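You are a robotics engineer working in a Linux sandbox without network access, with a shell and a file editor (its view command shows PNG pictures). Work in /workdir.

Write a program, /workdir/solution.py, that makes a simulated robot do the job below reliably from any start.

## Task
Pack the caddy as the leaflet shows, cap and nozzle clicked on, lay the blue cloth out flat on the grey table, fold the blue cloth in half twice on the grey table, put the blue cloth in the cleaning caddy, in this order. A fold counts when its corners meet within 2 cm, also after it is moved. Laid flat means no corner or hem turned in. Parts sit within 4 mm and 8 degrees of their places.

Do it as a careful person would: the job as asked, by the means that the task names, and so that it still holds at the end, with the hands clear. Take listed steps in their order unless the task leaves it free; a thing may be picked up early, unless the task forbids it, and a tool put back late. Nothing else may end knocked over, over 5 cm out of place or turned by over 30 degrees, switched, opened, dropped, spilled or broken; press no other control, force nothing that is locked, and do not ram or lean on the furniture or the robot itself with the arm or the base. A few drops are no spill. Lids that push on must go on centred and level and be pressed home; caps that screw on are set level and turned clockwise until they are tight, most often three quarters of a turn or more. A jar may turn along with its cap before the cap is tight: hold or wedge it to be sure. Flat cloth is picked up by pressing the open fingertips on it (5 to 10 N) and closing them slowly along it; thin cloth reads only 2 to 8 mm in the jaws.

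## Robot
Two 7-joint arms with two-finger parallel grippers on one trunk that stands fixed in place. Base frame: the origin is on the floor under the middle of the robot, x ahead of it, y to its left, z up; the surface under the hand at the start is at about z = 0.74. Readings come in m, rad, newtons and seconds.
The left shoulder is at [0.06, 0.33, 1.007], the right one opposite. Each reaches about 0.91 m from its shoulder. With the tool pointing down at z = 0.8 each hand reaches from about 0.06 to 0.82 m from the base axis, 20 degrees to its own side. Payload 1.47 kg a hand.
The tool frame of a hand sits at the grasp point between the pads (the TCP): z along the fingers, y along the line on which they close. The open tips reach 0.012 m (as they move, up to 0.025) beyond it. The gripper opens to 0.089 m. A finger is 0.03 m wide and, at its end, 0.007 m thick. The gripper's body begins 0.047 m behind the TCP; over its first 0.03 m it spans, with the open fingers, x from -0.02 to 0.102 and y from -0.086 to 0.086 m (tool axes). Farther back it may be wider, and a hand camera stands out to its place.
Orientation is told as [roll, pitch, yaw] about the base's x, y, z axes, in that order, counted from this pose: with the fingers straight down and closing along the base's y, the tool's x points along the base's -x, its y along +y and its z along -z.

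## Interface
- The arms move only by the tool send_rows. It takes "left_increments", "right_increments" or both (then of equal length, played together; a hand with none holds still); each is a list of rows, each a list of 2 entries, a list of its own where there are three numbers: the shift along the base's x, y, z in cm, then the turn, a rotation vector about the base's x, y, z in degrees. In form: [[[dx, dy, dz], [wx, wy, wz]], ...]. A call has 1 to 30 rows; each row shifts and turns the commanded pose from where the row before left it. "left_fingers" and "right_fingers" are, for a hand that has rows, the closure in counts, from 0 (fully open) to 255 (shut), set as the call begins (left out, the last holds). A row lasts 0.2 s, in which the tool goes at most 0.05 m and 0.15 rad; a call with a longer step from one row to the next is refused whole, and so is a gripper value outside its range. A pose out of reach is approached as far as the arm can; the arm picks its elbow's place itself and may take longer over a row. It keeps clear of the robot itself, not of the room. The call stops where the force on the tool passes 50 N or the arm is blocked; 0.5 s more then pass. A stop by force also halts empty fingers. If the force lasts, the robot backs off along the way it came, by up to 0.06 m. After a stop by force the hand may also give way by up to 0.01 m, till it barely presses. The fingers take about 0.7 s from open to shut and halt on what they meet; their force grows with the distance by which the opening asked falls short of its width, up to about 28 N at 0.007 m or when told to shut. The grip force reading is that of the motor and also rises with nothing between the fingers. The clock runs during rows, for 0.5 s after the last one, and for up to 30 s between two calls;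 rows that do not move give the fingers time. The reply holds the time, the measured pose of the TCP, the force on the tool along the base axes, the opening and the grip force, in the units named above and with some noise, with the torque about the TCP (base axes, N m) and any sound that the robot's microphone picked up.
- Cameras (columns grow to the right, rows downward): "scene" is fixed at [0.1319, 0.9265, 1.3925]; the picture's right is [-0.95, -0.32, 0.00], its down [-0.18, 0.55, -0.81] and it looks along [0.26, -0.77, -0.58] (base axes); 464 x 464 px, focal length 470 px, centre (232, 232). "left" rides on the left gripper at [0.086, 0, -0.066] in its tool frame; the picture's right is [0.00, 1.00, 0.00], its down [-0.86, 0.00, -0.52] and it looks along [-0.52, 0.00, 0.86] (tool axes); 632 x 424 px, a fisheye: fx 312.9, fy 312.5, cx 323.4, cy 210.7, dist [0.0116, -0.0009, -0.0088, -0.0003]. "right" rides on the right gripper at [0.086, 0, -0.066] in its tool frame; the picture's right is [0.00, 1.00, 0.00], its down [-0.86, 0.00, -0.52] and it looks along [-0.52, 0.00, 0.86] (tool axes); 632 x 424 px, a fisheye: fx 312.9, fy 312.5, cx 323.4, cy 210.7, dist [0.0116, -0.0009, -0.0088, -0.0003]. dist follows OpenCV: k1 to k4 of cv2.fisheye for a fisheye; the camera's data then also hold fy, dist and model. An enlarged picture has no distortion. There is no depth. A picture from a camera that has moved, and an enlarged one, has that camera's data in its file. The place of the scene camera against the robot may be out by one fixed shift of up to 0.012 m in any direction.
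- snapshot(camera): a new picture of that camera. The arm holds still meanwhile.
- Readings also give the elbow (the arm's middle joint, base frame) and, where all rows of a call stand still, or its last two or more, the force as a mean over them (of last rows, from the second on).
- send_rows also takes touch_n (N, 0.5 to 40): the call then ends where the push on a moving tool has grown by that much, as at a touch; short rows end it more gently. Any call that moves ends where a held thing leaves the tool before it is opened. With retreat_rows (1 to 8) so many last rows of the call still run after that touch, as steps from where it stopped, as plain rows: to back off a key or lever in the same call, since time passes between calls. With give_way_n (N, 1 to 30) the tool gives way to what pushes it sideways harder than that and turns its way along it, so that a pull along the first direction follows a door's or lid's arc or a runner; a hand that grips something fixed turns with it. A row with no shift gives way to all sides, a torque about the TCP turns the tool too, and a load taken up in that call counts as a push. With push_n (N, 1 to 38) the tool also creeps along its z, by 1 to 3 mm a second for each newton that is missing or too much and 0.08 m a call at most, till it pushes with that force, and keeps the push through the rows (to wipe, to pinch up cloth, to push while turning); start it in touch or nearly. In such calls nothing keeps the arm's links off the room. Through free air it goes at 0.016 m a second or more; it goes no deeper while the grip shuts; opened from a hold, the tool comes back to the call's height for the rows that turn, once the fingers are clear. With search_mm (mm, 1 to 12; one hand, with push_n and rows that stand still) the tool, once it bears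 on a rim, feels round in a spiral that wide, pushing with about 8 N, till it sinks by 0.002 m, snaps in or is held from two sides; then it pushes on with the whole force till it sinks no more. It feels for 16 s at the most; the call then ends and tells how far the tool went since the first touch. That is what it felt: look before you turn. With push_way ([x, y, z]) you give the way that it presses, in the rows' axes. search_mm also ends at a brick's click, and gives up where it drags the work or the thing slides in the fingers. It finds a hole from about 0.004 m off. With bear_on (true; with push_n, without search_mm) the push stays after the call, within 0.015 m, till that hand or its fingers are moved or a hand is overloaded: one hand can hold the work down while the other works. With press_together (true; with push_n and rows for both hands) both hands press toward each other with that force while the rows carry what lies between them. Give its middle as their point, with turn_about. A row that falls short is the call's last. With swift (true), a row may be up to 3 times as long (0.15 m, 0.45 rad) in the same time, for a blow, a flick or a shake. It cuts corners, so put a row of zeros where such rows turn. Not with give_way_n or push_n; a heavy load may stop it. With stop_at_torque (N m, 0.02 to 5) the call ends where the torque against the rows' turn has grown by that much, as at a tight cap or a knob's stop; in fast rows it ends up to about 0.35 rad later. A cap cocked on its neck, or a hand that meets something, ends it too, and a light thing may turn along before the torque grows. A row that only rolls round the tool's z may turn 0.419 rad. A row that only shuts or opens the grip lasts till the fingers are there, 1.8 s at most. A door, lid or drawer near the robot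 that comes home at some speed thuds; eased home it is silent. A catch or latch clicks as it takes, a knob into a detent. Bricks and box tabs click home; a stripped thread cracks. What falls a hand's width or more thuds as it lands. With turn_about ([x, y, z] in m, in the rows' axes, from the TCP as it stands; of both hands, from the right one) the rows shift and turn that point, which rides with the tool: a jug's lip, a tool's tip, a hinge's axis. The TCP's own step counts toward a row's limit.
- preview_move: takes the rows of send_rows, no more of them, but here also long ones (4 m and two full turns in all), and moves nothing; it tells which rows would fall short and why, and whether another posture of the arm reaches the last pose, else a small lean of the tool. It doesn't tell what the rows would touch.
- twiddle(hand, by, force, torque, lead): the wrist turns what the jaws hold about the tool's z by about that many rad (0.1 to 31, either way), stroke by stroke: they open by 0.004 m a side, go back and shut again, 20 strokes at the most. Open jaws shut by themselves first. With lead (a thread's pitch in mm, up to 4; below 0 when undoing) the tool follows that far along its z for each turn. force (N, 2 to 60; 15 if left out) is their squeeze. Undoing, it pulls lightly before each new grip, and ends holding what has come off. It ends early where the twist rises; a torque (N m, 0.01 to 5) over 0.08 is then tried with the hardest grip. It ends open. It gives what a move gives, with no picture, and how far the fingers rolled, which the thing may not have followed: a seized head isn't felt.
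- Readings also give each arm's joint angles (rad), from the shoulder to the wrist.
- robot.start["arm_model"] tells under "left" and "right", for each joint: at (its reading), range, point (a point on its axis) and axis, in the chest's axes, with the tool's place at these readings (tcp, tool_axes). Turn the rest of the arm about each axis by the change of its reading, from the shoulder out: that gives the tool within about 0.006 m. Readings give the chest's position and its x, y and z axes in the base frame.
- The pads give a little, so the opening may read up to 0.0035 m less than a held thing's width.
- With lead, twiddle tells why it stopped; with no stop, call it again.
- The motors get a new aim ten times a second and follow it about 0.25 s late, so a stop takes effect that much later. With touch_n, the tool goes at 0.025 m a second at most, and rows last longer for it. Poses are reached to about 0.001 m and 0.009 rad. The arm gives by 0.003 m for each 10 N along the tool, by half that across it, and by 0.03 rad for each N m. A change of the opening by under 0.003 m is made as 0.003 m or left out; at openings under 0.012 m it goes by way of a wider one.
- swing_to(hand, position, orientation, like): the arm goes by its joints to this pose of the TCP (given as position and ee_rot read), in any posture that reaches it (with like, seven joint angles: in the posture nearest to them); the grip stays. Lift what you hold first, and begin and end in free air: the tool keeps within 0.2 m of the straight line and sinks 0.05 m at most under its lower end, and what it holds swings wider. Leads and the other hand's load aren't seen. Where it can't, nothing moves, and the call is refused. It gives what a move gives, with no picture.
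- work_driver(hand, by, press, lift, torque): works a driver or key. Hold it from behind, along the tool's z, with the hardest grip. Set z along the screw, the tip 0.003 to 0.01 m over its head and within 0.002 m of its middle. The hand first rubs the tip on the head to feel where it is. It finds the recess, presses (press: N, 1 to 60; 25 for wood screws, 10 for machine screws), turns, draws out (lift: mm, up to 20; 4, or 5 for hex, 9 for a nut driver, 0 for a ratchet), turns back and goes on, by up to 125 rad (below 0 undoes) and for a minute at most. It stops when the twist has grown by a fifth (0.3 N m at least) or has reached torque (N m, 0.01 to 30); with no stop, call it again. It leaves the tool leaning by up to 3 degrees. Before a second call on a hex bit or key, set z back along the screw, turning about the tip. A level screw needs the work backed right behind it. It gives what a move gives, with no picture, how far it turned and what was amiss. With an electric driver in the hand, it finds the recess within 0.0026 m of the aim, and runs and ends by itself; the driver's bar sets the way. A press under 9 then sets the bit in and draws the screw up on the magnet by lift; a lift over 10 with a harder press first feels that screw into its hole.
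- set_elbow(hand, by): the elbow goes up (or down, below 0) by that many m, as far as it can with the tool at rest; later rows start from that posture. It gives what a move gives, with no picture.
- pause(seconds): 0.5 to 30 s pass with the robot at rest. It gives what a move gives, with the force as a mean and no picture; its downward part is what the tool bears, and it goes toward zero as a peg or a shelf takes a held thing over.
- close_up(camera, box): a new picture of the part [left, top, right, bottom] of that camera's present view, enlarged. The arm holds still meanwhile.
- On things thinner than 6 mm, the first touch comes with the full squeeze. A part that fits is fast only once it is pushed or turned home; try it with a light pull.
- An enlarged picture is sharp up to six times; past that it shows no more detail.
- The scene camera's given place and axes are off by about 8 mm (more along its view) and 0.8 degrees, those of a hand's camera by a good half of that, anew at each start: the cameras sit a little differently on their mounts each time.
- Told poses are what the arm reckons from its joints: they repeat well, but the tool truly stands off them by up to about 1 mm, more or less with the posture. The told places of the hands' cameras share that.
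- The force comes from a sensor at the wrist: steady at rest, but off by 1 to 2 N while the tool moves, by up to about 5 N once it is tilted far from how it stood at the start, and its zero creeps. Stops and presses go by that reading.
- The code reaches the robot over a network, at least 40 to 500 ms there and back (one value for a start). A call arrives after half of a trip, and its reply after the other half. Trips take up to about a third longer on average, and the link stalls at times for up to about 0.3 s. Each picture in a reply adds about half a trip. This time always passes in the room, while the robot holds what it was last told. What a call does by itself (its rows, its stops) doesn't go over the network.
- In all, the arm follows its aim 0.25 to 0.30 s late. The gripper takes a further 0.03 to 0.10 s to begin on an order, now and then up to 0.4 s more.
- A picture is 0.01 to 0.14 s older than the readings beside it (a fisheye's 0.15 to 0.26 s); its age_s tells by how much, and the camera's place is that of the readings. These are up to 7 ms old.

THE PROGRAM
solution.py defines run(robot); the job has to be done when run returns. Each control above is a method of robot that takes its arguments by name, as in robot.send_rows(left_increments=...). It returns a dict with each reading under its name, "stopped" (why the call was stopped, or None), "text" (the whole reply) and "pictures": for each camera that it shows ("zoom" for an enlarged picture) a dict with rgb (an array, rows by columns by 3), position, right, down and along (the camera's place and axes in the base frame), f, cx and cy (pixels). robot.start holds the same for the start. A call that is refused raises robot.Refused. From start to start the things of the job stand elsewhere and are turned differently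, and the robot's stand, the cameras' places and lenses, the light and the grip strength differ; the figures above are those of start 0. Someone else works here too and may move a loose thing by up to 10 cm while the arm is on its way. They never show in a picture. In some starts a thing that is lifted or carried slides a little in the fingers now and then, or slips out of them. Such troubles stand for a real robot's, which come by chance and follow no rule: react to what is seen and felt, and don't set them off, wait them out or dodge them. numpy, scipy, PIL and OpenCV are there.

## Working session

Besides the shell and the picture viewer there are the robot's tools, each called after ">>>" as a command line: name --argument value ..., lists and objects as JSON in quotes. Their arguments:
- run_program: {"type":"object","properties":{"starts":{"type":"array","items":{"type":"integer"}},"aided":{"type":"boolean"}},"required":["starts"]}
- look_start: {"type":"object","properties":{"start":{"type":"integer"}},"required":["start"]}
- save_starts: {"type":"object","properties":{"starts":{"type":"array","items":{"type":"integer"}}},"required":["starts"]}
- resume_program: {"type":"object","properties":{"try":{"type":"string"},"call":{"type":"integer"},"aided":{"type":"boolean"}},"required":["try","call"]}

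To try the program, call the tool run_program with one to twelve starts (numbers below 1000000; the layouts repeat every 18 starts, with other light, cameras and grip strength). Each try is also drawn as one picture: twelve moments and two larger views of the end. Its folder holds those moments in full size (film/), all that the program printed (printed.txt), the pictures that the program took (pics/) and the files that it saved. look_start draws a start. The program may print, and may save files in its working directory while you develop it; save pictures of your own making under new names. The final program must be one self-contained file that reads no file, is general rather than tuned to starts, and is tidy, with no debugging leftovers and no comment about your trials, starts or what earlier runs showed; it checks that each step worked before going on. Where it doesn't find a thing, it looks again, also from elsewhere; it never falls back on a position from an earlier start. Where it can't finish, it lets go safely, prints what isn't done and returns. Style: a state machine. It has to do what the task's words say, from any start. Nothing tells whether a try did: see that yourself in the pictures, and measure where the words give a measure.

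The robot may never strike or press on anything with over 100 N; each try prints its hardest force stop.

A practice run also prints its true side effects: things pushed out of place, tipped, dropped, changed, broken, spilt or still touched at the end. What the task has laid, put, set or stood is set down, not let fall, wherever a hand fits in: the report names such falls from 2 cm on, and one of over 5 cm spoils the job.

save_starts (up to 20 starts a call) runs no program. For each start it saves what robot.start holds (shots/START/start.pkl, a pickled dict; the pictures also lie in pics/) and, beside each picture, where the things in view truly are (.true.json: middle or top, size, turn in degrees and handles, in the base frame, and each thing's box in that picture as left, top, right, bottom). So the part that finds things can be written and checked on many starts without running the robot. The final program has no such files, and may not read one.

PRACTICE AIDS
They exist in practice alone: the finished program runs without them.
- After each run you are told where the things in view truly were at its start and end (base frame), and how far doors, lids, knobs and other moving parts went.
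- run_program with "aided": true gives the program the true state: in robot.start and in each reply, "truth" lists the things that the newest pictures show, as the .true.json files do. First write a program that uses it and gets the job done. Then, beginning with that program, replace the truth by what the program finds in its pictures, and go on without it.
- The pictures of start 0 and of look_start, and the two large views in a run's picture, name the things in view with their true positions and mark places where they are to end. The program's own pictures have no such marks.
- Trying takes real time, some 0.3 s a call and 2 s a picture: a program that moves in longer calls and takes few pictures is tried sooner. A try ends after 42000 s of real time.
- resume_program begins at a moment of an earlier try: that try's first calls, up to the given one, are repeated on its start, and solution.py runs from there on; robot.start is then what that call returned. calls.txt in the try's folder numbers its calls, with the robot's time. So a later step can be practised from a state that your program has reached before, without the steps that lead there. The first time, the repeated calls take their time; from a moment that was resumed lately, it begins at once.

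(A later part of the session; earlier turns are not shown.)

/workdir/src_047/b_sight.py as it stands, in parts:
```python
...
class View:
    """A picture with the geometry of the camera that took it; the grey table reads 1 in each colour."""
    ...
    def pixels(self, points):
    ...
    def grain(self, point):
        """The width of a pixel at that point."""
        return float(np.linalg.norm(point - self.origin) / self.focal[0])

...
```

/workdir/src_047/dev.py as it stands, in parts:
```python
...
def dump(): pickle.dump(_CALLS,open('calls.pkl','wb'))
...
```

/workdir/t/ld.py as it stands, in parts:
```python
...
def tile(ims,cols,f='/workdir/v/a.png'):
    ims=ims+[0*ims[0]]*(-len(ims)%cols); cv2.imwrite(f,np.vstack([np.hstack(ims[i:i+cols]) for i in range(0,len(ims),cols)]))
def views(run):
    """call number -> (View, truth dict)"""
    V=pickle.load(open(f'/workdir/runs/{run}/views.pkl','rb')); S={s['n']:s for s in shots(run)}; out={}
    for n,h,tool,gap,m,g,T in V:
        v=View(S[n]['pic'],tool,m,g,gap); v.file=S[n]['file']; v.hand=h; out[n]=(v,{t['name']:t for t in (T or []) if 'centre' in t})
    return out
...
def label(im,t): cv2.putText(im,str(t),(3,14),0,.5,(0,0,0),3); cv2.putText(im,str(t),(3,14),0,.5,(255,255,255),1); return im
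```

```bash
cd /workdir && cat t/ld.py; cat t/sv.py; cat t/vs.py; grep -n "cap" runs/047_start63/log.txt | head -50 | cut -c1-220; ls runs | tr '\n' ' ' | tail -c 1500
```

```text
import sys,glob,json,pickle,os,time
for _f in sorted(glob.glob('/workdir/src/[a-f]_*.py')):
    if 'old' not in _f: exec(compile(open(_f).read(),_f,'exec'))
np.set_printoptions(precision=4,suppress=True,linewidth=200)
def shots(run):
    calls=[]; last=None
    for c in pickle.load(open(f'/workdir/runs/{run}/calls.pkl','rb')):
        if 'left_position' in c[3]: last=c[3]
        if c[1] in('snapshot','close_up'): calls.append((c[0],c[1],c[2],{**(last or {}),**c[3]}))
    files=[f for f in sorted(glob.glob(f'/workdir/runs/{run}/pics/*.png'),key=lambda f:int(os.path.basename(f).split('_')[0])) if not os.path.basename(f).startswith('000_')]
    out=[]
    for c,f in zip(calls,files):
        d=json.load(open(f[:-4]+'.json')); d['rgb']=cv2.imread(f)[:,:,::-1].copy(); h=c[2]['camera']; r=c[3]
        pose=None if h=='scene' else (np.array(r[h+'_position']),Rotation.from_euler('xyz',r[h+'_ee_rot']).as_matrix()@TOOL_DOWN)
        out.append(dict(pic=d,hand=h,pose=pose,file=f,reading=r,n=c[0],args=c[2]))
    return out
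def sample(img,px):
    px=np.asarray(px,np.float32); sh=px.shape[:-1]; p=px.reshape(-1,sh[-1],2)
    return cv2.remap(img,p[...,0],p[...,1],cv2.INTER_LINEAR,borderMode=cv2.BORDER_REPLICATE).reshape(sh+img.shape[2:])
CAM=np.array([.0864,0,-.066])
def corrected(s,m):
    v=View(s['pic']); R=s['pose'][1]; v.origin=v.origin+R@m[:3]; v.axes=v.axes@turn(R@m[3:6]).T
    if len(m)>6: v.focal=v.focal*(1+m[6])
    return v

def calibrated(run,cache={}):
    S=shots(run); out={}
    for h in HANDS:
        own=[s for s in S if s['hand']==h]; grey=table_grey(View(own[0]['pic']))
        m0=rough_mount(View(own[0]['pic'],own[0]['pose'],grey=grey)); m,met=fine_mount([s['pic'] for s in own[3:5]],own[3]['pose'],m0,grey); out[h]=(m0,m,met,grey)
        for s in own: s['view']=View(s['pic'],s['pose'],m,grey)
    return S,out
NAMES=['screen spray','air blower','spray cap','blower nozzle','keyboard brush']
def partviews(S):
    out={n:[] for n in NAMES}; k=-1
    for s in S[10:]:
        if s['hand']=='right': k+=1
        else: out[NAMES[k]].append(s)
    return out
def load20(st):
    f=f'/workdir/t/c{st}.pkl'; S=shots(f'020_start{st}')
    if not os.path.exists(f): pickle.dump(calibrated(f'020_start{st}')[1],open(f,'wb'))
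    o=pickle.load(open(f,'rb'))
    for s in S: s['view']=View(s['pic'],s['pose'],o[s['hand']][1],o[s['hand']][3])
    return S,pickle.load(open(f'/workdir/runs/020_start{st}/T.pkl','rb'))
PN=dict(zip(NAMES,(SPRAY,BLOWER,CAP,NOZZLE,BRUSH)))
def overlay(v,p,size=500,margin=25):
    im=np.uint8(np.clip(v.rgb*140,0,255))[:,:,::-1].copy(); P,N=p.outline(v); off,fall=edge_offsets(v,p.part.edge_image(v,p.cover(v)),P,N,.0015)
    px=v.pixels(P); a=v.pixels(p.rings()).reshape(-1,2); lo,hi=a.min(0)-margin,a.max(0)+margin; w=(hi-lo).max(); lo=(lo+hi)/2-w/2; k=size/w
    im=cv2.warpAffine(im,np.float32([[k,0,-lo[0]*k],[0,k,-lo[1]*k]]),(size,size))
    for q,o,f in zip(px,off,fall): cv2.circle(im,tuple(np.int32((q-lo)*k+.5)),1,(255,255,255) if abs(o)<.0003 and f>.05 else (255,0,255) if f>.05 else (255,128,0),-1)
    return im
def tile(ims,cols,f='/workdir/v/a.png'):
    ims=ims+[0*ims[0]]*(-len(ims)%cols); cv2.imwrite(f,np.vstack([np.hstack(ims[i:i+cols]) for i in range(0,len(ims),cols)]))
def views(run):
    """call number -> (View, truth dict)"""
    V=pickle.load(open(f'/workdir/runs/{run}/views.pkl','rb')); S={s['n']:s for s in shots(run)}; out={}
    for n,h,tool,gap,m,g,T in V:
        v=View(S[n]['pic'],tool,m,g,gap); v.file=S[n]['file']; v.hand=h; out[n]=(v,{t['name']:t for t in (T or []) if 'centre' in t})
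    return out
def plain(v,size=400):
    im=np.uint8(np.clip(v.rgb*140,0,255))[:,:,::-1].copy(); k=size/max(im.shape[:2]); im=cv2.resize(im,None,fx=k,fy=k,interpolation=cv2.INTER_AREA)
    return cv2.copyMakeBorder(im,0,size-im.shape[0],0,size-im.shape[1],cv2.BORDER_CONSTANT)
def label(im,t): cv2.putText(im,str(t),(3,14),0,.5,(0,0,0),3); cv2.putText(im,str(t),(3,14),0,.5,(255,255,255),1); return im
# offline see_part regression: sv.py tag part runs...
exec(open('/workdir/t/ld.py').read()); exec(open('/workdir/src/g_pack.py').read())
import re
tag,names=sys.argv[1],sys.argv[2].split(','); TN={SPRAY:'screen spray',BLOWER:'air blower',CAP:'spray cap',NOZZLE:'blower nozzle',BRUSH:'keyboard brush'}; out={}
for f in sorted(sum((glob.glob(f'runs/{a}*/log.txt') for a in sys.argv[3:]),[])):
    run=f.split('/')[1]
    try: V=views(run)
    except Exception as e: continue
    L=open(f).read()
    for m in re.finditer(r'real=\d+ (REACH_FOR_PART|CHECK_SEAT) (\w+).*\n(?=(?:[^#].*\n)*?#(\d+))',L):
        part=next(p for p in PARTS if p.name==m.group(2))
        if part.name not in names: continue
        n=int(m.group(3)); n=n if n in V and V[n][0].fisheye is None else n-1
        if n not in V or V[n][0].fisheye is not None: continue
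        v,T=V[n]; t=T.get(TN[part]); rng=np.random.default_rng(n)
        if not t or not (np.abs(v.pixels(t['centre'])-v.size/2)<v.size/3).all(): continue
        j=Packer.__new__(Packer); j.room=room=Room([np.array([.06,.33,1]),np.array([.06,-.33,1])]); j.part=part
        for k in sorted(V):
            for nm,s,z in(('parts board',BOARD,BOARD_TOP),('cleaning caddy',CADDY,CADDY_TOP)):
                if nm in V[k][1] and k<=n: room.slabs[s]=Laid(s,at_height(V[k][1][nm]['centre'],z)+np.r_[rng.normal(0,.0015,2),0],np.radians(V[k][1][nm]['yaw']))
        for p in PARTS[:PARTS.index(part)]:
            room.parts[p]=seat_of(p,room); room.packed.add(p)
        j.cameras=type('c',(),{'look':lambda *a:v})(); room.see_cloth(V[min(V)][0])
        tilt=np.radians(t['tilt']); ax=UP if tilt<.6 else np.cos(tilt)*UP+np.sin(tilt)*heading(np.radians(t['yaw']))
        exp=Placed(part,np.array(t['centre'])+np.r_[rng.normal(0,.003,2),0],ax,.5); room.parts[part]=exp
        p=j.see_seated(v) if m.group(1)=='CHECK_SEAT' else j.see_part('left',exp)
        out[f'{run[:3]}_{run[9:]}:{n}']=(part.name+m.group(1)[0],t['tilt'],None if p is None else (round(float(p.score),2),round(np.degrees(p.tilt)),round(float(1000*np.linalg.norm(p.centre-t["centre"])),1)))
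pickle.dump(out,open(f't/sv_{tag}.pkl','wb'))
from collections import defaultdict
D=defaultdict(list)
for k,(n,T,r) in out.items(): D[n].append((k,T,r))
for n,v in D.items():
    g=np.array([r for k,T,r in v if r]); bad=[(k,T,r) for k,T,r in v if not r or r[2]>3.5 or abs(r[1]-T)>6 or r[0]==0]
    print(n,len(v),'score',np.percentile(g[:,0],[5,25,50]).round(2),'err',np.percentile(g[:,2],[50,90]).round(1),'bad',len(bad),str(bad[:12]).replace(' ','').replace("'",''))
exec(open('/workdir/t/ld.py').read())
# vs.py cols size run:n,n ...
cols,size=int(sys.argv[1]),int(sys.argv[2]); ims=[]
for a in sys.argv[3:]:
    run,ns=a.split(':'); V=views(run); keys=sorted(V)
    for n in ns.split(','):
        n=int(n); n=keys[n] if n<0 else n
        if n not in V: print('no',n,keys); continue
        v,T=V[n]; im=plain(v,size); k=size/max(v.size)
        for i,c in enumerate(T.get('blue cloth',{}).get('own_corners',[])):
            q=v.pixels(c)*k; cv2.circle(im,(int(q[0]),int(q[1])),2,(0,0,255),-1); cv2.putText(im,str(i),(int(q[0])+3,int(q[1])-3),0,.4,(0,255,255))
        ims.append(label(im,run[4:].replace('start','')+':%d'%n))
tile(ims,cols)
6:      parts nozzle s0.64 [0.5493 0.4377 0.7459] t100.0 ERR[-3.7 10.7 -8.1] T72 | brush s0.48 [0.4577 0.3342 0.802 ] t0.0 ERR[0.7 0.2 0. ] T0 | blower s0.88 [0.5438 0.2425 0.766 ] t82.6 ERR[ 2.8 -0.5 -0. ] T83 | cap s0.
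7:      parts nozzle s0.71 [0.5553 0.4286 0.7459] t100.0 ERR[ 2.3  1.6 -8.1] T72 | brush s0.48 [0.4577 0.3342 0.802 ] t0.0 ERR[0.7 0.2 0. ] T0 | blower s0.86 [0.5406 0.2433 0.766 ] t82.6 ERR[-0.4  0.3 -0. ] T83 | cap s0.
27:      parts nozzle s0.71 [0.5553 0.4297 0.7459] t100.0 ERR[ 2.3  2.7 -8.1] T72 | brush s0.48 [0.4586 0.3346 0.802 ] t0.0 ERR[1.6 0.6 0. ] T0 | blower s0.86 [0.5404 0.2433 0.766 ] t82.6 ERR[-0.6  0.3 -0. ] T83 | cap s0
47:      parts nozzle s0.58 [0.5484 0.4397 0.7459] t100.0 ERR[-4.6 12.7 -8.1] T72 | blower s0.87 [0.544  0.2424 0.766 ] t82.6 ERR[ 3.  -0.6 -0. ] T83 | cap s0.91 [0.4141 0.2503 0.7539] t90.0 ERR[ 1.1  0.3 -0.1] T90
65:#61 t=159.5 real=275 FIND_PART cap | l [ 0.4283 -0.2534  0.8354] gap 88.8
67:      parts nozzle s0.65 [0.5549 0.429  0.7459] t100.0 ERR[ 1.9  2.  -8.1] T72 | cap s0.92 [0.4136 0.2502 0.7539] t90.0 ERR[ 0.6  0.2 -0.1] T90
68:#63 t=166.8 real=283 REACH_FOR_PART cap | l [0.38   0.3298 1.0586] gap 88.8
70:      see cap s0.72 [0.4117 0.2529 0.7538] t90.0 ERR[-1.3  2.9 -0.2] T90
72:#67 t=182.7 real=302 GRASP_PART cap | r [0.413  0.2521 0.8324] gap 88.8
73:#70 t=190.9 real=310 CARRY_PART cap | r [0.4115 0.2546 0.7685] gap 27.4
75:#73 t=202.3 real=332 AIM_PART cap | r [ 0.3506 -0.5544  0.8873] gap 27.4
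76:      held nominal cap s1.00 [ 0.3506 -0.5397  0.8856] t0.2 ERR[-0.4  3.3  3.6] T177 | fit cap s0.00 [ 0.3506 -0.5397  0.8856] t0.2 ERR[-0.4  3.3  3.6] T177 d_tool [-0.  0. -0.] dang 0.0
77:#74 t=202.3 real=334 SEAT_PART cap | r [ 0.3506 -0.5544  0.8873] gap 27.4
84:#80 t=229.7 real=393 FIND_SEAT cap | r [ 0.351  -0.4882  0.886 ] gap 27.4
86:#82 t=236.1 real=410 REPLAN_CARRY cap | r [ 0.4456 -0.421   1.0993] gap 27.4
87:#82 t=236.1 real=411 CARRY_PART cap | r [ 0.4456 -0.421   1.0993] gap 27.4
89:#85 t=249.8 real=434 AIM_PART cap | r [ 0.3496 -0.5528  0.8881] gap 27.4
90:      held nominal cap s1.00 [ 0.3496 -0.5381  0.8864] t0.2 ERR[-0.4  6.9  2.4] T179 | fit cap s0.00 [ 0.3496 -0.5381  0.8864] t0.2 ERR[-0.4  6.9  2.4] T179 d_tool [-0.  0. -0.] dang 0.0
91:#86 t=249.8 real=436 SEAT_PART cap | r [ 0.3496 -0.5528  0.8881] gap 27.4
98:#92 t=277.1 real=493 FIND_SEAT cap | r [ 0.35   -0.4878  0.8856] gap 27.4
100:#94 t=283.6 real=510 REPLAN_CARRY cap | r [ 0.4461 -0.4197  1.0993] gap 27.4
101:#94 t=283.6 real=511 CARRY_PART cap | r [ 0.4461 -0.4197  1.0993] gap 27.4
102:#95 t=292.7 real=525 SET_PART_DOWN cap | r [ 0.4932 -0.177   0.7984] gap 27.4
105:#100 t=301.3 real=537 REACH_FOR_PART cap | r [ 0.4929 -0.177   0.8397] gap 48.1
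107:      see cap s0.93 [ 0.4956 -0.1711  0.7538] t90.0 ERR[ 0.6  1.9 -0.2] T90
109:#102 t=305.0 real=547 REACH_FOR_PART cap | r [ 0.5052 -0.1554  0.8327] gap 88.8
111:      see cap s0.97 [ 0.4943 -0.1739  0.7538] t90.0 ERR[-0.7 -0.9 -0.2] T90
113:#104 t=315.8 real=561 GRASP_PART cap | r [ 0.4944 -0.1721  0.8328] gap 88.8
114:#107 t=324.2 real=569 CARRY_PART cap | r [ 0.4933 -0.1762  0.7676] gap 27.4
116:#110 t=335.7 real=590 AIM_PART cap | r [ 0.3114 -0.5423  0.8886] gap 27.4
117:      held nominal cap s1.00 [ 0.3183 -0.5303  0.886 ] t0.4 ERR[ 0.3 -0.3  1. ] T0 | fit cap s0.49 [ 0.318  -0.5309  0.8843] t0.3 ERR[-0.  -0.9 -0.7] T0 d_tool [-1.7  0.  -0.6] dang 0.1
118:#111 t=335.7 real=592 SEAT_PART cap | r [ 0.3114 -0.5423  0.8886] gap 27.4
123:#117 t=348.9 real=613 CHECK_SEAT cap | r [ 0.3129 -0.541   0.8586] gap 47.4
124:      seated False cap s0.74 [ 0.3502 -0.4752  0.8435] t0.4 ERR[ 0.2  0.8 -0.5] T0 off [-2.  -5.   1.4]
125:#119 t=350.5 real=616 NOTE_PACKED cap | r [ 0.3127 -0.5405  0.8583] gap 88.4
126:#119 t=350.5 real=616 PRESS_HOME cap | r [ 0.3127 -0.5405  0.8583] gap 88.4
134:#138 t=397.2 real=674 CHECK_SEAT cap | r [ 0.3515 -0.4696  0.9206] gap 0.0
135:      seated False cap s0.55 [ 0.3513 -0.4759  0.8419] t0.3 ERR[ 0.3 -0.9 -1.1] T0 off [-1.  -5.6 -0.2]
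136:#140 t=399.4 real=678 NOTE_PACKED cap | r [ 0.3515 -0.4691  0.9204] gap 88.8
137:#140 t=399.4 real=678 NEXT_PART cap | r [ 0.3515 -0.4691  0.9204] gap 88.8
019_start16 019_start25 019_start27 019_start28 019_start34 019_start43 019_start45 019_start46 019_start52 019_start7 019_start9 020_start1 020_start10 020_start11 020_start12 020_start14 020_start16 020_start2 020_start4 020_start5 020_start6 020_start8 020_start9 021_start0 021_start3 021_start7 022_start0 022_start1 022_start10 022_start11 022_start2 022_start3 022_start4 022_start5 022_start6 022_start7 022_start8 022_start9 023_start1 023_start10 023_start12 023_start13 023_start14 023_start15 023_start16 023_start17 023_start4 023_start5 023_start8 023_start9 024_start7 024_start9 025_start18 025_start19 025_start20 025_start21 025_start22 025_start23 025_start24 025_start28 025_start29 025_start31 025_start32 025_start34 026_start23 027_start23 028_start0 029_start23 030_start0 030_start1 030_start11 030_start12 030_start13 030_start16 030_start2 030_start3 030_start4 030_start5 030_start6 030_start8 031_start7 032_start7 033_start7 034_start0 034_start1 034_start10 034_start13 034_start14 034_start2 034_start3 034_start4 034_start5 034_start7 034_start8 034_start9 035_start7 036_start7 037_start7 038_start7 039_start7 040_start3 041_start3 042_start3 043_start3 044_start3 045_start36 045_start38 045_start39 045_start40 045_start42 045_start44 045_start47 045_start48 045_start50 045_start51 045_start52 045_start53 046_start51 047_start54 047_start55 047_start57 047_start58 047_start59 047_start61 047_start62 047_start63 047_start64 047_start67 047_start68 047_start69 
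```

```bash
cd /workdir && cat src/b_sight.py; cat src/e_plan.py
```

```text
# ---------------------------------------------------------------- the cameras

class View:
    """A picture with the geometry of the camera that took it; the grey table reads 1 in each colour."""

    def __init__(self, picture, tool=None, mount=np.zeros(6), grey=np.ones(3), gap=FULL_GAP):
        self.rgb = cv2.GaussianBlur(np.float32(picture["rgb"]), (0, 0), 0.7) / np.float32(grey)
        self.origin = np.array(picture["position"], float)
        self.axes = np.array([picture["right"], picture["down"], picture["along"]], float)
        self.centre = np.array([picture["cx"], picture["cy"]], float)
        self.focal = np.array([picture["f"], picture.get("fy", picture["f"])], float)
        self.fisheye = np.array(picture["dist"], float) if picture.get("model") == "fisheye" else None
        self.size = np.array(self.rgb.shape[1::-1])
        self.tool, self.gap = tool, gap
        if tool is not None:
            self.origin = self.origin + tool[1] @ mount[:3]
            self.axes = self.axes @ turn(tool[1] @ mount[3:]).T

    def bend(self, theta):
        return theta * np.polyval(np.r_[self.fisheye[::-1], 1.0], theta ** 2)

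    def pixels(self, points):
        q = (np.asarray(points, float) - self.origin) @ self.axes.T
        if self.fisheye is None:
            flat = q[..., :2] / np.maximum(q[..., 2:], 1e-3)
        else:
            radius = np.maximum(np.linalg.norm(q[..., :2], axis=-1, keepdims=True), 1e-9)
            flat = q[..., :2] / radius * self.bend(np.minimum(np.arctan2(radius, q[..., 2:]), 1.45))
        return self.centre + self.focal * flat

    def rays(self, pixels):
        flat = (np.asarray(pixels, float) - self.centre) / self.focal
        if self.fisheye is not None:
            radius = np.maximum(np.linalg.norm(flat, axis=-1, keepdims=True), 1e-9)
            theta = radius.copy()
            for _ in range(4):
                theta += radius - self.bend(theta)
            flat = flat / radius * np.tan(np.minimum(theta, 1.5))
        return unit(np.concatenate([flat, np.ones_like(flat[..., :1])], axis=-1) @ self.axes)

    def on_level(self, pixels, z):
        rays = self.rays(pixels)
        return self.origin + rays * ((z - self.origin[2]) / np.minimum(rays[..., 2:], -1e-3))

    def sample(self, image, points):
        """The image's values where the points appear; not a number outside the picture."""
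        pixels = np.float32(self.pixels(points))
        grid = pixels.reshape(-1, pixels.shape[-2], 2)
        values = cv2.remap(np.float32(image), grid[..., 0], grid[..., 1], cv2.INTER_LINEAR,
                           borderMode=cv2.BORDER_CONSTANT, borderValue=[np.nan] * 4)
        return values.reshape(pixels.shape[:-1] + image.shape[2:])

    def grain(self, point):
        """The width of a pixel at that point."""
        return float(np.linalg.norm(point - self.origin) / self.focal[0])

    @cached_property
    def hsv(self):
        return cv2.cvtColor(self.rgb, cv2.COLOR_RGB2HSV)

    def coloured(self, name):
        hue, saturation, value = cv2.split(self.hsv)
        metre = self.focal[0] / max(self.origin[2] - 0.8, 0.08)
        if name == "dark":
            around = cv2.morphologyEx(value, cv2.MORPH_CLOSE, np.ones((int(0.035 * metre),) * 2))
            limit = 0.52 * np.minimum(around, 1.15 * np.median(value[self.on_table | (value > 0.5)]))
            return (value < limit) & (saturation * value < 0.09) & self.on_table
        if name == "white":
            around = cv2.morphologyEx(value, cv2.MORPH_OPEN, np.ones((int(0.04 * metre),) * 2))
            warm = (hue > 15) & (hue < 65) & (saturation > 0.08) & (value > 0.6)
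            return (saturation < 0.24) & (warm | (value > 1.2 * np.maximum(around, 0.85)))
        (low, high), (pale, strong) = COLOURS[name]
        return ((hue - low) % 360 < high - low) & (saturation > pale) & (saturation < strong) & (value > 0.15)

    @cached_property
    def on_table(self):
        """Where the picture looks at the part of the table that the job is done on."""
        coarse = np.dstack(np.meshgrid(*(np.arange(1.5, length, 4) for length in self.size)))
        x, y, _ = cv2.split(cv2.resize(np.float32(self.on_level(coarse, TABLE)), tuple(self.size)))
        return (x > NEAR_EDGE + 0.002) & (x < FAR_EDGE) & (np.abs(y) < 0.72)

    @cached_property
    def fingers(self):
        """Where the hand's own fingers and body stand in the picture."""
        mask = np.zeros(self.rgb.shape[:2], np.uint8)
        if self.tool is None:
            return mask > 0
        tip, inner = tip_length(self.gap), self.gap / 2
        boxes = [((inner, inner + 0.009), (tip - 0.042, tip)), ((inner, inner + 0.036), (tip - 0.075, tip - 0.04))]
        for side, (ys, zs) in product((-1, 1), boxes):
            corners = np.array(list(product((-0.016, 0.016), side * np.array(ys), zs)))
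            pixels = self.pixels(self.tool[0] + corners @ self.tool[1].T)
            cv2.fillConvexPoly(mask, cv2.convexHull(np.int32(np.clip(pixels, -5000, 5000))), 1)
        return mask > 0


COLOURS = {"green": ((105, 158), (0.17, 1.1)), "red": ((-12, 14), (0.5, 1.1)), "blue": ((203, 235), (0.3, 1.1)),
           "tan": ((27, 46), (0.2, 0.44)), "wood": ((22, 64), (0.3, 0.75)), "yellow": ((37, 52), (0.72, 1.1))}


def table_grey(view):
    """The colour that the bare table has in a picture taken from above it."""
    rgb = view.rgb[40:260, 120:-120].reshape(-1, 3)
    plain = rgb[(rgb.min(1) > 0.74 * rgb.max(1)) & (rgb.max(1) > 60)]
    chroma = plain / plain.sum(1, keepdims=True)
    off = np.linalg.norm(chroma - np.median(chroma, 0), axis=1)
    return np.median(plain[off <= np.median(off)], 0)


def across_view(view, points, tangents, outward):
    """Normals of edges as the camera sees them, to the side of outward."""
    normals = unit(np.cross(tangents, points - view.origin))
    return normals * np.sign((normals * outward).sum(-1, keepdims=True))


def edge_offsets(view, image, points, normals, reach):
    """How far along each normal the image falls most steeply, and by how much over three pixels."""
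    grain = view.grain(points.mean(0))
    count = int(np.clip(2 * reach / grain, 8, 60))
    steps = np.linspace(-reach, reach, count + 1)
    probes = points[:, None] + steps[:, None] * normals[:, None]
    half = max(1.5 * grain, reach / count) * normals[:, None]
    fall = np.nan_to_num(view.sample(image, probes - half) - view.sample(image, probes + half))
    best = (fall * (1 - 0.4 * (steps / reach) ** 2)).argmax(1)
    rows, inner = np.arange(len(points)), np.clip(best, 1, count - 1)
    before, peak, after = fall[rows, inner - 1], fall[rows, inner], fall[rows, inner + 1]
    fine = np.clip((before - after) / np.minimum(2 * (before - 2 * peak + after), -1e-6), -1, 1)
    return steps[inner] + fine * (steps[1] - steps[0]), np.where(best == inner, peak, 0.0)


def edge_equations(view, image, points, normals, pivot, reach, contrast=0.06):
    """Linear equations for the shift and turn that take a model's edges onto the picture's."""
    offsets, fall = edge_offsets(view, image, points, normals, reach)
    rays = unit(points + offsets[:, None] * normals - view.origin)
    planes = unit(normals - (normals * rays).sum(1, keepdims=True) * rays)
    rows = np.c_[planes, np.cross(points - pivot, planes)]
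    return rows, ((view.origin - points) * planes).sum(1), np.clip(fall / contrast - 1, 0, 1)


def robust_solution(rows, misses, trust, scale, prior_rows, prior_misses):
    """Least squares that sets far misses aside; the priors are in units of their own spread."""
    step = np.zeros(rows.shape[1])
    for width in (4, 2, 1, 1, 1):
        weights = trust / (1 + ((misses - rows @ step) / (width * scale)) ** 2) ** 2 / (3 * scale) ** 2
        step = np.linalg.solve(rows.T @ (weights[:, None] * rows) + prior_rows.T @ prior_rows,
                               rows.T @ (weights * misses) + prior_rows.T @ prior_misses)
    return step, float((trust * (np.abs(misses - rows @ step) < 2 * scale)).mean())


def finger_edges():
    """Points on the open fingers' outline in the tool frame, with the edges' directions and outsides."""
    edges = [((15, 51.7, -3), (15, 51.7, 8), (0, 1, 0)), ((15, 52.8, -26), (15, 52.8, -8), (0, 1, 0)),
             ((15, 47, 11.1), (15, 50.2, 11.1), (0, 0, 1)), ((-11, 44.35, 11.7), (9, 44.35, 11.7), (0, 0, 1)),
             ((-15.1, 44.35, -18), (-15.1, 44.35, 7), (-1, 0, 0))]
    rows = np.concatenate([np.c_[np.linspace(a, b, 10) / 1000, [np.subtract(b, a)] * 10, [n] * 10]
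                           for a, b, n in edges])
    return np.split(np.r_[rows, rows * np.tile([1, -1, 1], 3)], 3, axis=1)


def rough_mount(view):
    """The camera's shift on its mount, from where the dark fingers stand in a whole picture."""
    p, R = view.tool
    points, tangents, outward = (a[::2] @ R.T for a in finger_edges())
    band = 0.0012 * across_view(view, p + points, tangents, outward)
    light = np.minimum(view.rgb.max(2), 0.6)
    shifts = np.array(list(product(np.arange(-0.018, 0.0181, 0.0015), repeat=3)))
    places = p + points - (shifts @ R.T)[:, None]
    contrast = np.nan_to_num(view.sample(light, places + band) - view.sample(light, places - band))
    return np.r_[shifts[np.minimum(contrast, 0.25).sum(1).argmax()], np.zeros(3)]


def fine_mount(pictures, tool, mount, grey):
    """The camera's shift and turn on its mount, from enlarged pictures of the open fingers."""
    p, R = tool
    points, tangents, outward = (a @ R.T for a in finger_edges())
    spread, blur, met = np.r_[[0.02] * 3, [0.007] * 3, 0.0001], 0.0, 0.0
    for reach in (0.003, 0.002, 0.001, 0.0006, 0.0005):
        parts = []
        for picture in pictures:
            view = View(picture, tool, mount, grey)
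            normals = across_view(view, p + points, tangents, outward)
            parts.append(edge_equations(view, -view.rgb.max(2), p + points, normals, view.origin, reach))
        rows, misses, trust = (np.concatenate(column) for column in zip(*parts))
        rows = np.c_[-rows[:, :3] @ R, -rows[:, 3:] @ R, np.ones(len(rows))]
        step, met = robust_solution(rows, misses - blur, trust, reach / 8, np.diag(1 / spread),
                                    -np.r_[mount, blur] / spread)
        mount, blur = mount + step[:6], blur + step[6]
    return mount, met * len(pictures)


class Cameras:
    """The two hand cameras, with what has been learnt about how they sit and what colour they give."""

    def __init__(self, body):
        self.body, self.mounts, self.greys, self.lenses = body, {}, {}, {}

    def calibrate(self, hand):
        """Needs open fingers over the table; gives the whole view that it began with."""
        picture, tool = self.picture(hand), self.body.pose(hand)
        grey = table_grey(View(picture))
        mount = rough_mount(View(picture, tool, grey=grey))
        self.lenses[hand] = View(picture, tool, mount, grey)
        fingers = np.split(tool[0] + finger_edges()[0] @ tool[1].T, 2)
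        mount, met = fine_mount([self.picture(hand, finger, 0.004) for finger in fingers], tool, mount, grey)
        self.mounts[hand], self.greys[hand], self.lenses[hand] = mount, grey, View(picture, tool, mount, grey)
        return self.lenses[hand], met

    def picture(self, hand, points=None, margin=0.0):
        """The whole picture, or an enlarged one of those points with a margin round them."""
        if points is not None:
            lens, (p, R) = self.lenses[hand], self.body.pose(hand)
            points = lens.tool[0] + (np.reshape(points, (-1, 3)) - p) @ R @ lens.tool[1].T
            pixels = np.clip(lens.pixels(points), 0, lens.size)
            half = max(np.ptp(pixels, axis=0).max() / 2 + margin / lens.grain(points.mean(0)), 45)
            if half < lens.size[1] / 2:
                middle = np.clip((pixels.min(0) + pixels.max(0)) / 2, half, lens.size - half)
                box = [int(edge) for edge in np.r_[middle - half, middle - half] + [0, 0, int(2 * half), int(2 * half)]]
                return self.body.call("close_up", camera=hand, box=box)["pictures"]["zoom"]
        return self.body.call("snapshot", camera=hand)["pictures"][hand]

    def look(self, hand, points=None, margin=0.02):
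        return View(self.picture(hand, points, margin), self.body.pose(hand), self.mounts[hand], self.greys[hand],
                    self.body.gap(hand))


# ---------------------------------------------------------------- how to carry a part

STAND_OFF = 0.065
ENTRY = {SPRAY: 0.024, BRUSH: 0.024, BLOWER: 0.024, CAP: 0.024, NOZZLE: 0.01}
BASES = {CAP: (SPRAY, 0.083), NOZZLE: (BLOWER, 0.085)}


class Grip:
    """A way to hold a part: the angle of its top from the back of the hand towards the camera (degrees), the height
    on the part that lies between the pads, how far behind the tips and towards the camera that is (mm), and a cost."""

    def __init__(self, slant, height, depth, shift=0.0, cost=0.0):
        self.slant, self.cost = np.radians(slant), cost
        self.height, self.depth, self.shift = height / 1000, depth / 1000, shift / 1000

    def width(self, part):
        """The part's greatest width between the pads."""
        beyond = np.linspace(0, part.length, 50) - self.height
        behind = self.depth + beyond * np.cos(self.slant)
        between = (np.abs(self.shift + beyond * np.sin(self.slant)) < 0.015) & (behind > 0) & (behind < 0.038)
        return 2 * max(part.radius_at(self.height + by) for by in beyond[between])

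    def poses(self, placed):
        """Tool poses all round the part that hold it so, with the jaws closing nearly level."""
        axis = placed.axis
        first = unit(np.cross(axis, UP if abs(axis[2]) < 0.95 else heading(0)))
        turns = np.arange(24)[:, None] * np.pi / 12
        y = np.cos(turns) * first + np.sin(turns) * np.cross(axis, first)
        x = np.sin(self.slant) * axis + np.cos(self.slant) * np.cross(axis, y)
        R = np.dstack([x, y, np.cross(x, y)])
        R = R[(np.abs(y[:, 2]) < 0.3) & (R[:, 2, 2] < 0.2) & (x[:, 2] > -0.8)]
        return placed.at(self.height) - R @ [self.shift, 0, tip_length(self.width(placed.part)) - self.depth], R


GRIPS = {
    SPRAY: [Grip(0, 66, 11), Grip(40, 60, 15), Grip(70, 52, 11), Grip(90, 50, 15), Grip(-90, 50, 15)],
    BLOWER: [Grip(0, 50, 12), Grip(40, 50, 15), Grip(65, 50, 16), Grip(82.6, 50, 18), Grip(-82.6, 50, 18)],
    BRUSH: [Grip(38, 54, 12), Grip(50, 58, 14), Grip(65, 58, 14), Grip(72, 60, 4.5, cost=0.5), Grip(88, 60, 8.5),
            Grip(-88, 60, 8.5)],
    CAP: [Grip(0, 19, 11), Grip(35, 20, 7, cost=0.2), Grip(75, 19, 8.5), Grip(90, 17, 12), Grip(-90, 15, 12),
          Grip(160, 12, 9, -5), Grip(-110, 14, 7, -3), Grip(180, 13, 13), Grip(90, 28, 12, cost=0.4),
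          Grip(90, 2, 12, cost=0.4), Grip(-90, 28, 12, cost=0.4), Grip(-90, 2, 12, cost=0.4)],
    NOZZLE: [Grip(-45, 13, 4.6, -10.4), Grip(100, 12, 6.5), Grip(-100, 12, 6.5), Grip(0, 12, 8),
             Grip(100, 0, 8.5, cost=0.3), Grip(-100, 0, 8.5, cost=0.3), Grip(-60, 11, 5.9, -11.6, 0.2),
             Grip(100, 32, 3.2, cost=0.6), Grip(-100, 32, 3.2, cost=0.6)]}


@dataclass
class Hold:
    """A hand at a part: its pose, its joints, how wide it can open there, and what speaks against it."""
    p: np.ndarray
    R: np.ndarray
    q: np.ndarray
    opening: float
    cost: float


@dataclass
class Transfer:
    """One trip of a part: to its seat, or to a free spot where the other hand or another grip takes over."""
    hand: str
    grip: Grip
    pick: Hold
    place: Hold
    target: Placed
    final: bool
    cost: float


def seat_of(part, room):
    """Where the part belongs."""
    if part in BASES:
        base, height = room.parts[BASES[part][0]], BASES[part][1]
        return Placed(part, base.at(height + part.length / 2), base.axis)
    hole = room.slabs[CADDY].place([*HOLES[part][:2], 0])
    return Placed(part, at_height(hole, HOLE_FLOOR + part.length / 2), UP)


def stand_off(p, R, rise=0.0):
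    return p - STAND_OFF * R[..., 2] + rise * UP


class Planner:
    """Finds the cheapest chain of one or two trips that brings a part to its seat."""

    def __init__(self, body, room, part, failed=()):
        self.body, self.part, self.failed = body, part, failed
        self.heights = room.heights((part,), max(0.74, room.parts[part].centre[0] + 0.07))
        self.obstacles = Obstacles(self.heights)
        self.at_seat = Obstacles(room.heights(but=(part, BASES[part][0]))) if part in BASES else self.obstacles
        self.seat = seat_of(part, room)
        self.seats = {(hand, grip): self.holds(hand, grip, [self.seat], self.at_seat, ENTRY[part])[0]
                      for hand, grip in product(HANDS, GRIPS[part])}

    def holds(self, hand, grip, places, obstacles, rise=0.0):
        """For each place of the part, the ways in which that hand can hold it there."""
        poses = [grip.poses(placed) for placed in places]
        owner = np.repeat(np.arange(len(places)), [len(p) for p, _ in poses])
        p, R = (np.concatenate(column) for column in zip(*poses))
        arm, width, found = self.body.arms[hand], grip.width(self.part), [[] for _ in places]
        (fingers, rest), (wide, wide_rest) = (hand_shape(width, width + extra) for extra in (0.009, 0.02))
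        wrists, opposite = p - 0.25 * R[..., 2], self.body.arms[other(hand)].shoulder
        keep = ((np.linalg.norm(wrists - arm.shoulder, axis=1) < 0.73) & (np.hypot(*(wrists - opposite).T[:2]) > 0.25)
                & ((wrists[:, 0] > 0.17) | (np.abs(wrists[:, 1]) > 0.5)))
        p, R, owner = p[keep], R[keep], owner[keep]
        short = np.maximum(-obstacles.clearance(p, R, fingers, 0.0025), 0) / np.maximum(-R[:, 2, 2], 0.01)
        p = p - (short + 0.001 * (short > 0))[:, None] * R[..., 2]
        keep = (short < 0.55 * grip.depth - 0.001) & (obstacles.clearance(p, R, rest, 0.008) > 0.004)
        p, R, owner, short = p[keep], R[keep], owner[keep], short[keep]
        q, back = arm.postures(p, R), stand_off(p, R, rise)
        slack = np.minimum(arm.slack(q), arm.slack(arm.postures(back, R)))
        height = np.minimum(obstacles.arm_clearance(arm, q), obstacles.clearance(p, R, wide_rest, 0.02) + 0.01)
        roomy = (obstacles.clearance(p, R, wide, 0.008) > -0.0005) & (obstacles.clearance(p, R, wide_rest, 0.008) > 0)
        cost = (3 * np.clip(0.3 - slack, 0, 1) + 15 * np.clip(0.04 - height, 0, 0.04) + 0.5 * ~roomy
                + 0.2 * np.arccos(np.clip(-R[:, 2, 2], -1, 1)) + 1.5 * np.abs(R[:, 2, 1])
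                + 2.5 * np.clip(0.45 - q[:, 5], 0, 0.4) + 2 * short / grip.depth)
        for other_hand, place, turned in self.failed:
            alike = (np.linalg.norm(p - place, axis=1) < 0.03) & ((R * turned).sum((1, 2)) > 2.8)
            cost += 2.5 * alike * (other_hand == hand)
        for i in np.flatnonzero((slack > 0.03) & (obstacles.arm_clearance(arm, q) > 0)):
            found[owner[i]].append(Hold(p[i], R[i], q[i], width + (0.02 if roomy[i] else 0.009), cost[i]))
        return found

    def trip(self, hand, grip, picks, places, target, extra=0.0):
        now = self.body.joints(hand)
        trips = [Transfer(hand, grip, pick, place, target, target is self.seat, extra + grip.cost + pick.cost
                          + place.cost + 0.04 * (np.abs(pick.q - now).sum() + np.abs(pick.q - place.q).sum()))
                 for pick, place in product(picks, places)]
        return min(trips, key=lambda trip: trip.cost, default=None)

    def free_spots(self):
        """A few well spread places on the bare table between the arms, with a cost for being hemmed in."""
        x, y = GRID[..., 0], GRID[..., 1]
        room = CELL * cv2.distanceTransform(np.uint8((self.heights < TABLE + 0.002) & (x > NEAR_EDGE)), cv2.DIST_L2, 5)
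        merit = np.minimum(room, 0.1) - 0.15 * np.abs(y) - 0.2 * np.clip(x - 0.5, 0, 1)
        merit[(room < self.part.length / 2 + 0.015) | (x < NEAR_EDGE + 0.065) | (np.abs(y) > 0.3)] = -1
        spots = []
        while merit.max() > -1 and len(spots) < 10:
            cell = np.unravel_index(merit.argmax(), merit.shape)
            spots.append((GRID[cell], 6 * max(0.0, 0.09 - room[cell])))
            merit[np.linalg.norm(GRID - GRID[cell], axis=-1) < 0.06] = -1
        return spots

    def stopovers(self):
        """Ways to leave the part on the table, each with the cost of getting it from there to its seat."""
        tilts = [tilt for tilt in self.part.tilts if tilt < 3 and (tilt > 1 or self.part.radius > 0.013)]
        axes = [np.cos(tilt) * UP + np.sin(tilt) * heading(azimuth)
                for tilt in tilts for azimuth in (np.arange(12) * np.pi / 6 if tilt else (0.0,))]
        pairs = list(product(self.free_spots(), axes))
        places = [Placed(self.part, spot + self.part.rise(axis) * UP, axis) for (spot, _), axis in pairs]
        costs = np.full(len(places), np.inf)
        for (hand, grip), seats in self.seats.items():
            for i, picks in enumerate(self.holds(hand, grip, places, self.obstacles) if seats and places else ()):
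                best = [min(holds, key=lambda hold: hold.cost) for holds in (picks, seats) if holds]
                if picks:
                    onward = grip.cost + best[0].cost + best[1].cost + 0.04 * np.abs(best[0].q - best[1].q).sum()
                    costs[i] = min(costs[i], 0.6 + onward + pairs[i][0][1])
        return [(placed, cost) for placed, cost in zip(places, costs) if cost < np.inf]

    def plan(self, placed, patience):
        """The next trip for the part; the less patience is left, the more a stopover counts against it."""
        picks = {key: self.holds(*key, [placed], self.obstacles)[0] for key in self.seats}
        trips = [self.trip(*key, picks[key], self.seats[key], self.seat) for key in self.seats]
        if min((trip.cost for trip in trips if trip), default=np.inf) > 1.0:
            stopovers = self.stopovers()
            for key in (key for key in self.seats if picks[key] and stopovers):
                holds = self.holds(*key, [target for target, _ in stopovers], self.obstacles)
                trips += [self.trip(*key, picks[key], places, target, cost + 2.0 * (1 - patience))
                          for places, (target, cost) in zip(holds, stopovers)]
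        return min((trip for trip in trips if trip), key=lambda trip: trip.cost, default=None)

    def onward(self, trip, to_seat):
        """A new end for a trip whose part is in the hand already."""
        ends = [(self.seat, 0.0 if to_seat else 9.0, self.seats[trip.hand, trip.grip])]
        stopovers = self.stopovers()
        if stopovers:
            holds = self.holds(trip.hand, trip.grip, [target for target, _ in stopovers], self.obstacles)
            ends += [(*stopover, places) for stopover, places in zip(stopovers, holds)]
        here = replace(trip.pick, q=self.body.joints(trip.hand))
        trips = [self.trip(trip.hand, trip.grip, [here], places, target, cost) for target, cost, places in ends]
        return min((trip for trip in trips if trip), key=lambda trip: trip.cost, default=None)
```

```bash
cd /workdir && cat > t/cd.py <<'EOF'
# dataset of close views of the cap with truth
exec(open('/workdir/t/ld.py').read())
import re
D=[]
for f in sorted(glob.glob('runs/02[23]*/log.txt')+glob.glob('runs/04[5-9]*/log.txt')+glob.glob('runs/05*/log.txt')):
    run=f.split('/')[1]; L=open(f).read()
    try: V=views(run)
    except Exception as e: continue
    for m in re.finditer(r'real=\d+ (REACH_FOR_PART|AIM_PART) cap.*\n(?=(?:[^#].*\n)*?#(\d+))',L):
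        n=int(m.group(2)); n=n if n in V and V[n][0].fisheye is None else n-1
        if n not in V or V[n][0].fisheye is not None: continue
        v,T=V[n]; t=T.get('spray cap')
        if not t or not (np.abs(v.pixels(t['centre'])-v.size/2)<v.size/2.3).all(): continue
        D.append((run[:3]+'_'+run[9:]+':%d'%n,m.group(1)[0],v,t))
pickle.dump([(a,b,v.__dict__,t) for a,b,v,t in D],open('t/caps.pkl','wb'))
print(len(D),D[0][3])
EOF
python t/cd.py; ls -la t/caps.pkl
```

```text
67 {'name': 'spray cap', 'centre': [0.347, 0.207, 0.773], 'size': [0.028, 0.028, 0.03], 'yaw': 173.0, 'tilt': 0, 'foot_top_z': [0.758, 0.788]}
-rw-r--r-- 1 agent agent 321189733 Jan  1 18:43 t/caps.pkl
```

```bash
cd /workdir && cat > t/cv.py <<'EOF'
exec(open('/workdir/t/ld.py').read())
def load():
    out=[]
    for a,b,d,t in pickle.load(open('t/caps.pkl','rb')):
        v=View.__new__(View); v.__dict__.update(d); out.append((a,b,v,t))
    return out
def crop(v,c,r=.03,size=200):
    im=np.uint8(np.clip(v.rgb*140,0,255))[:,:,::-1].copy(); q=v.pixels(c); w=r/v.grain(np.array(c)); k=size/2/w
    return cv2.warpAffine(im,np.float32([[k,0,-(q[0]-w)*k],[0,k,-(q[1]-w)*k]]),(size,size))
if __name__=='__main__':
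    D=load(); ims=[label(crop(v,t['centre'],size=170),'%s T%d'%(a,t['tilt'])) for a,b,v,t in D if (b=='R' and t['tilt']>20) or (b=='A' and t['tilt']>90)]
    print(len(ims)); tile(ims,7)
EOF
python t/cv.py
```

```text
30
```

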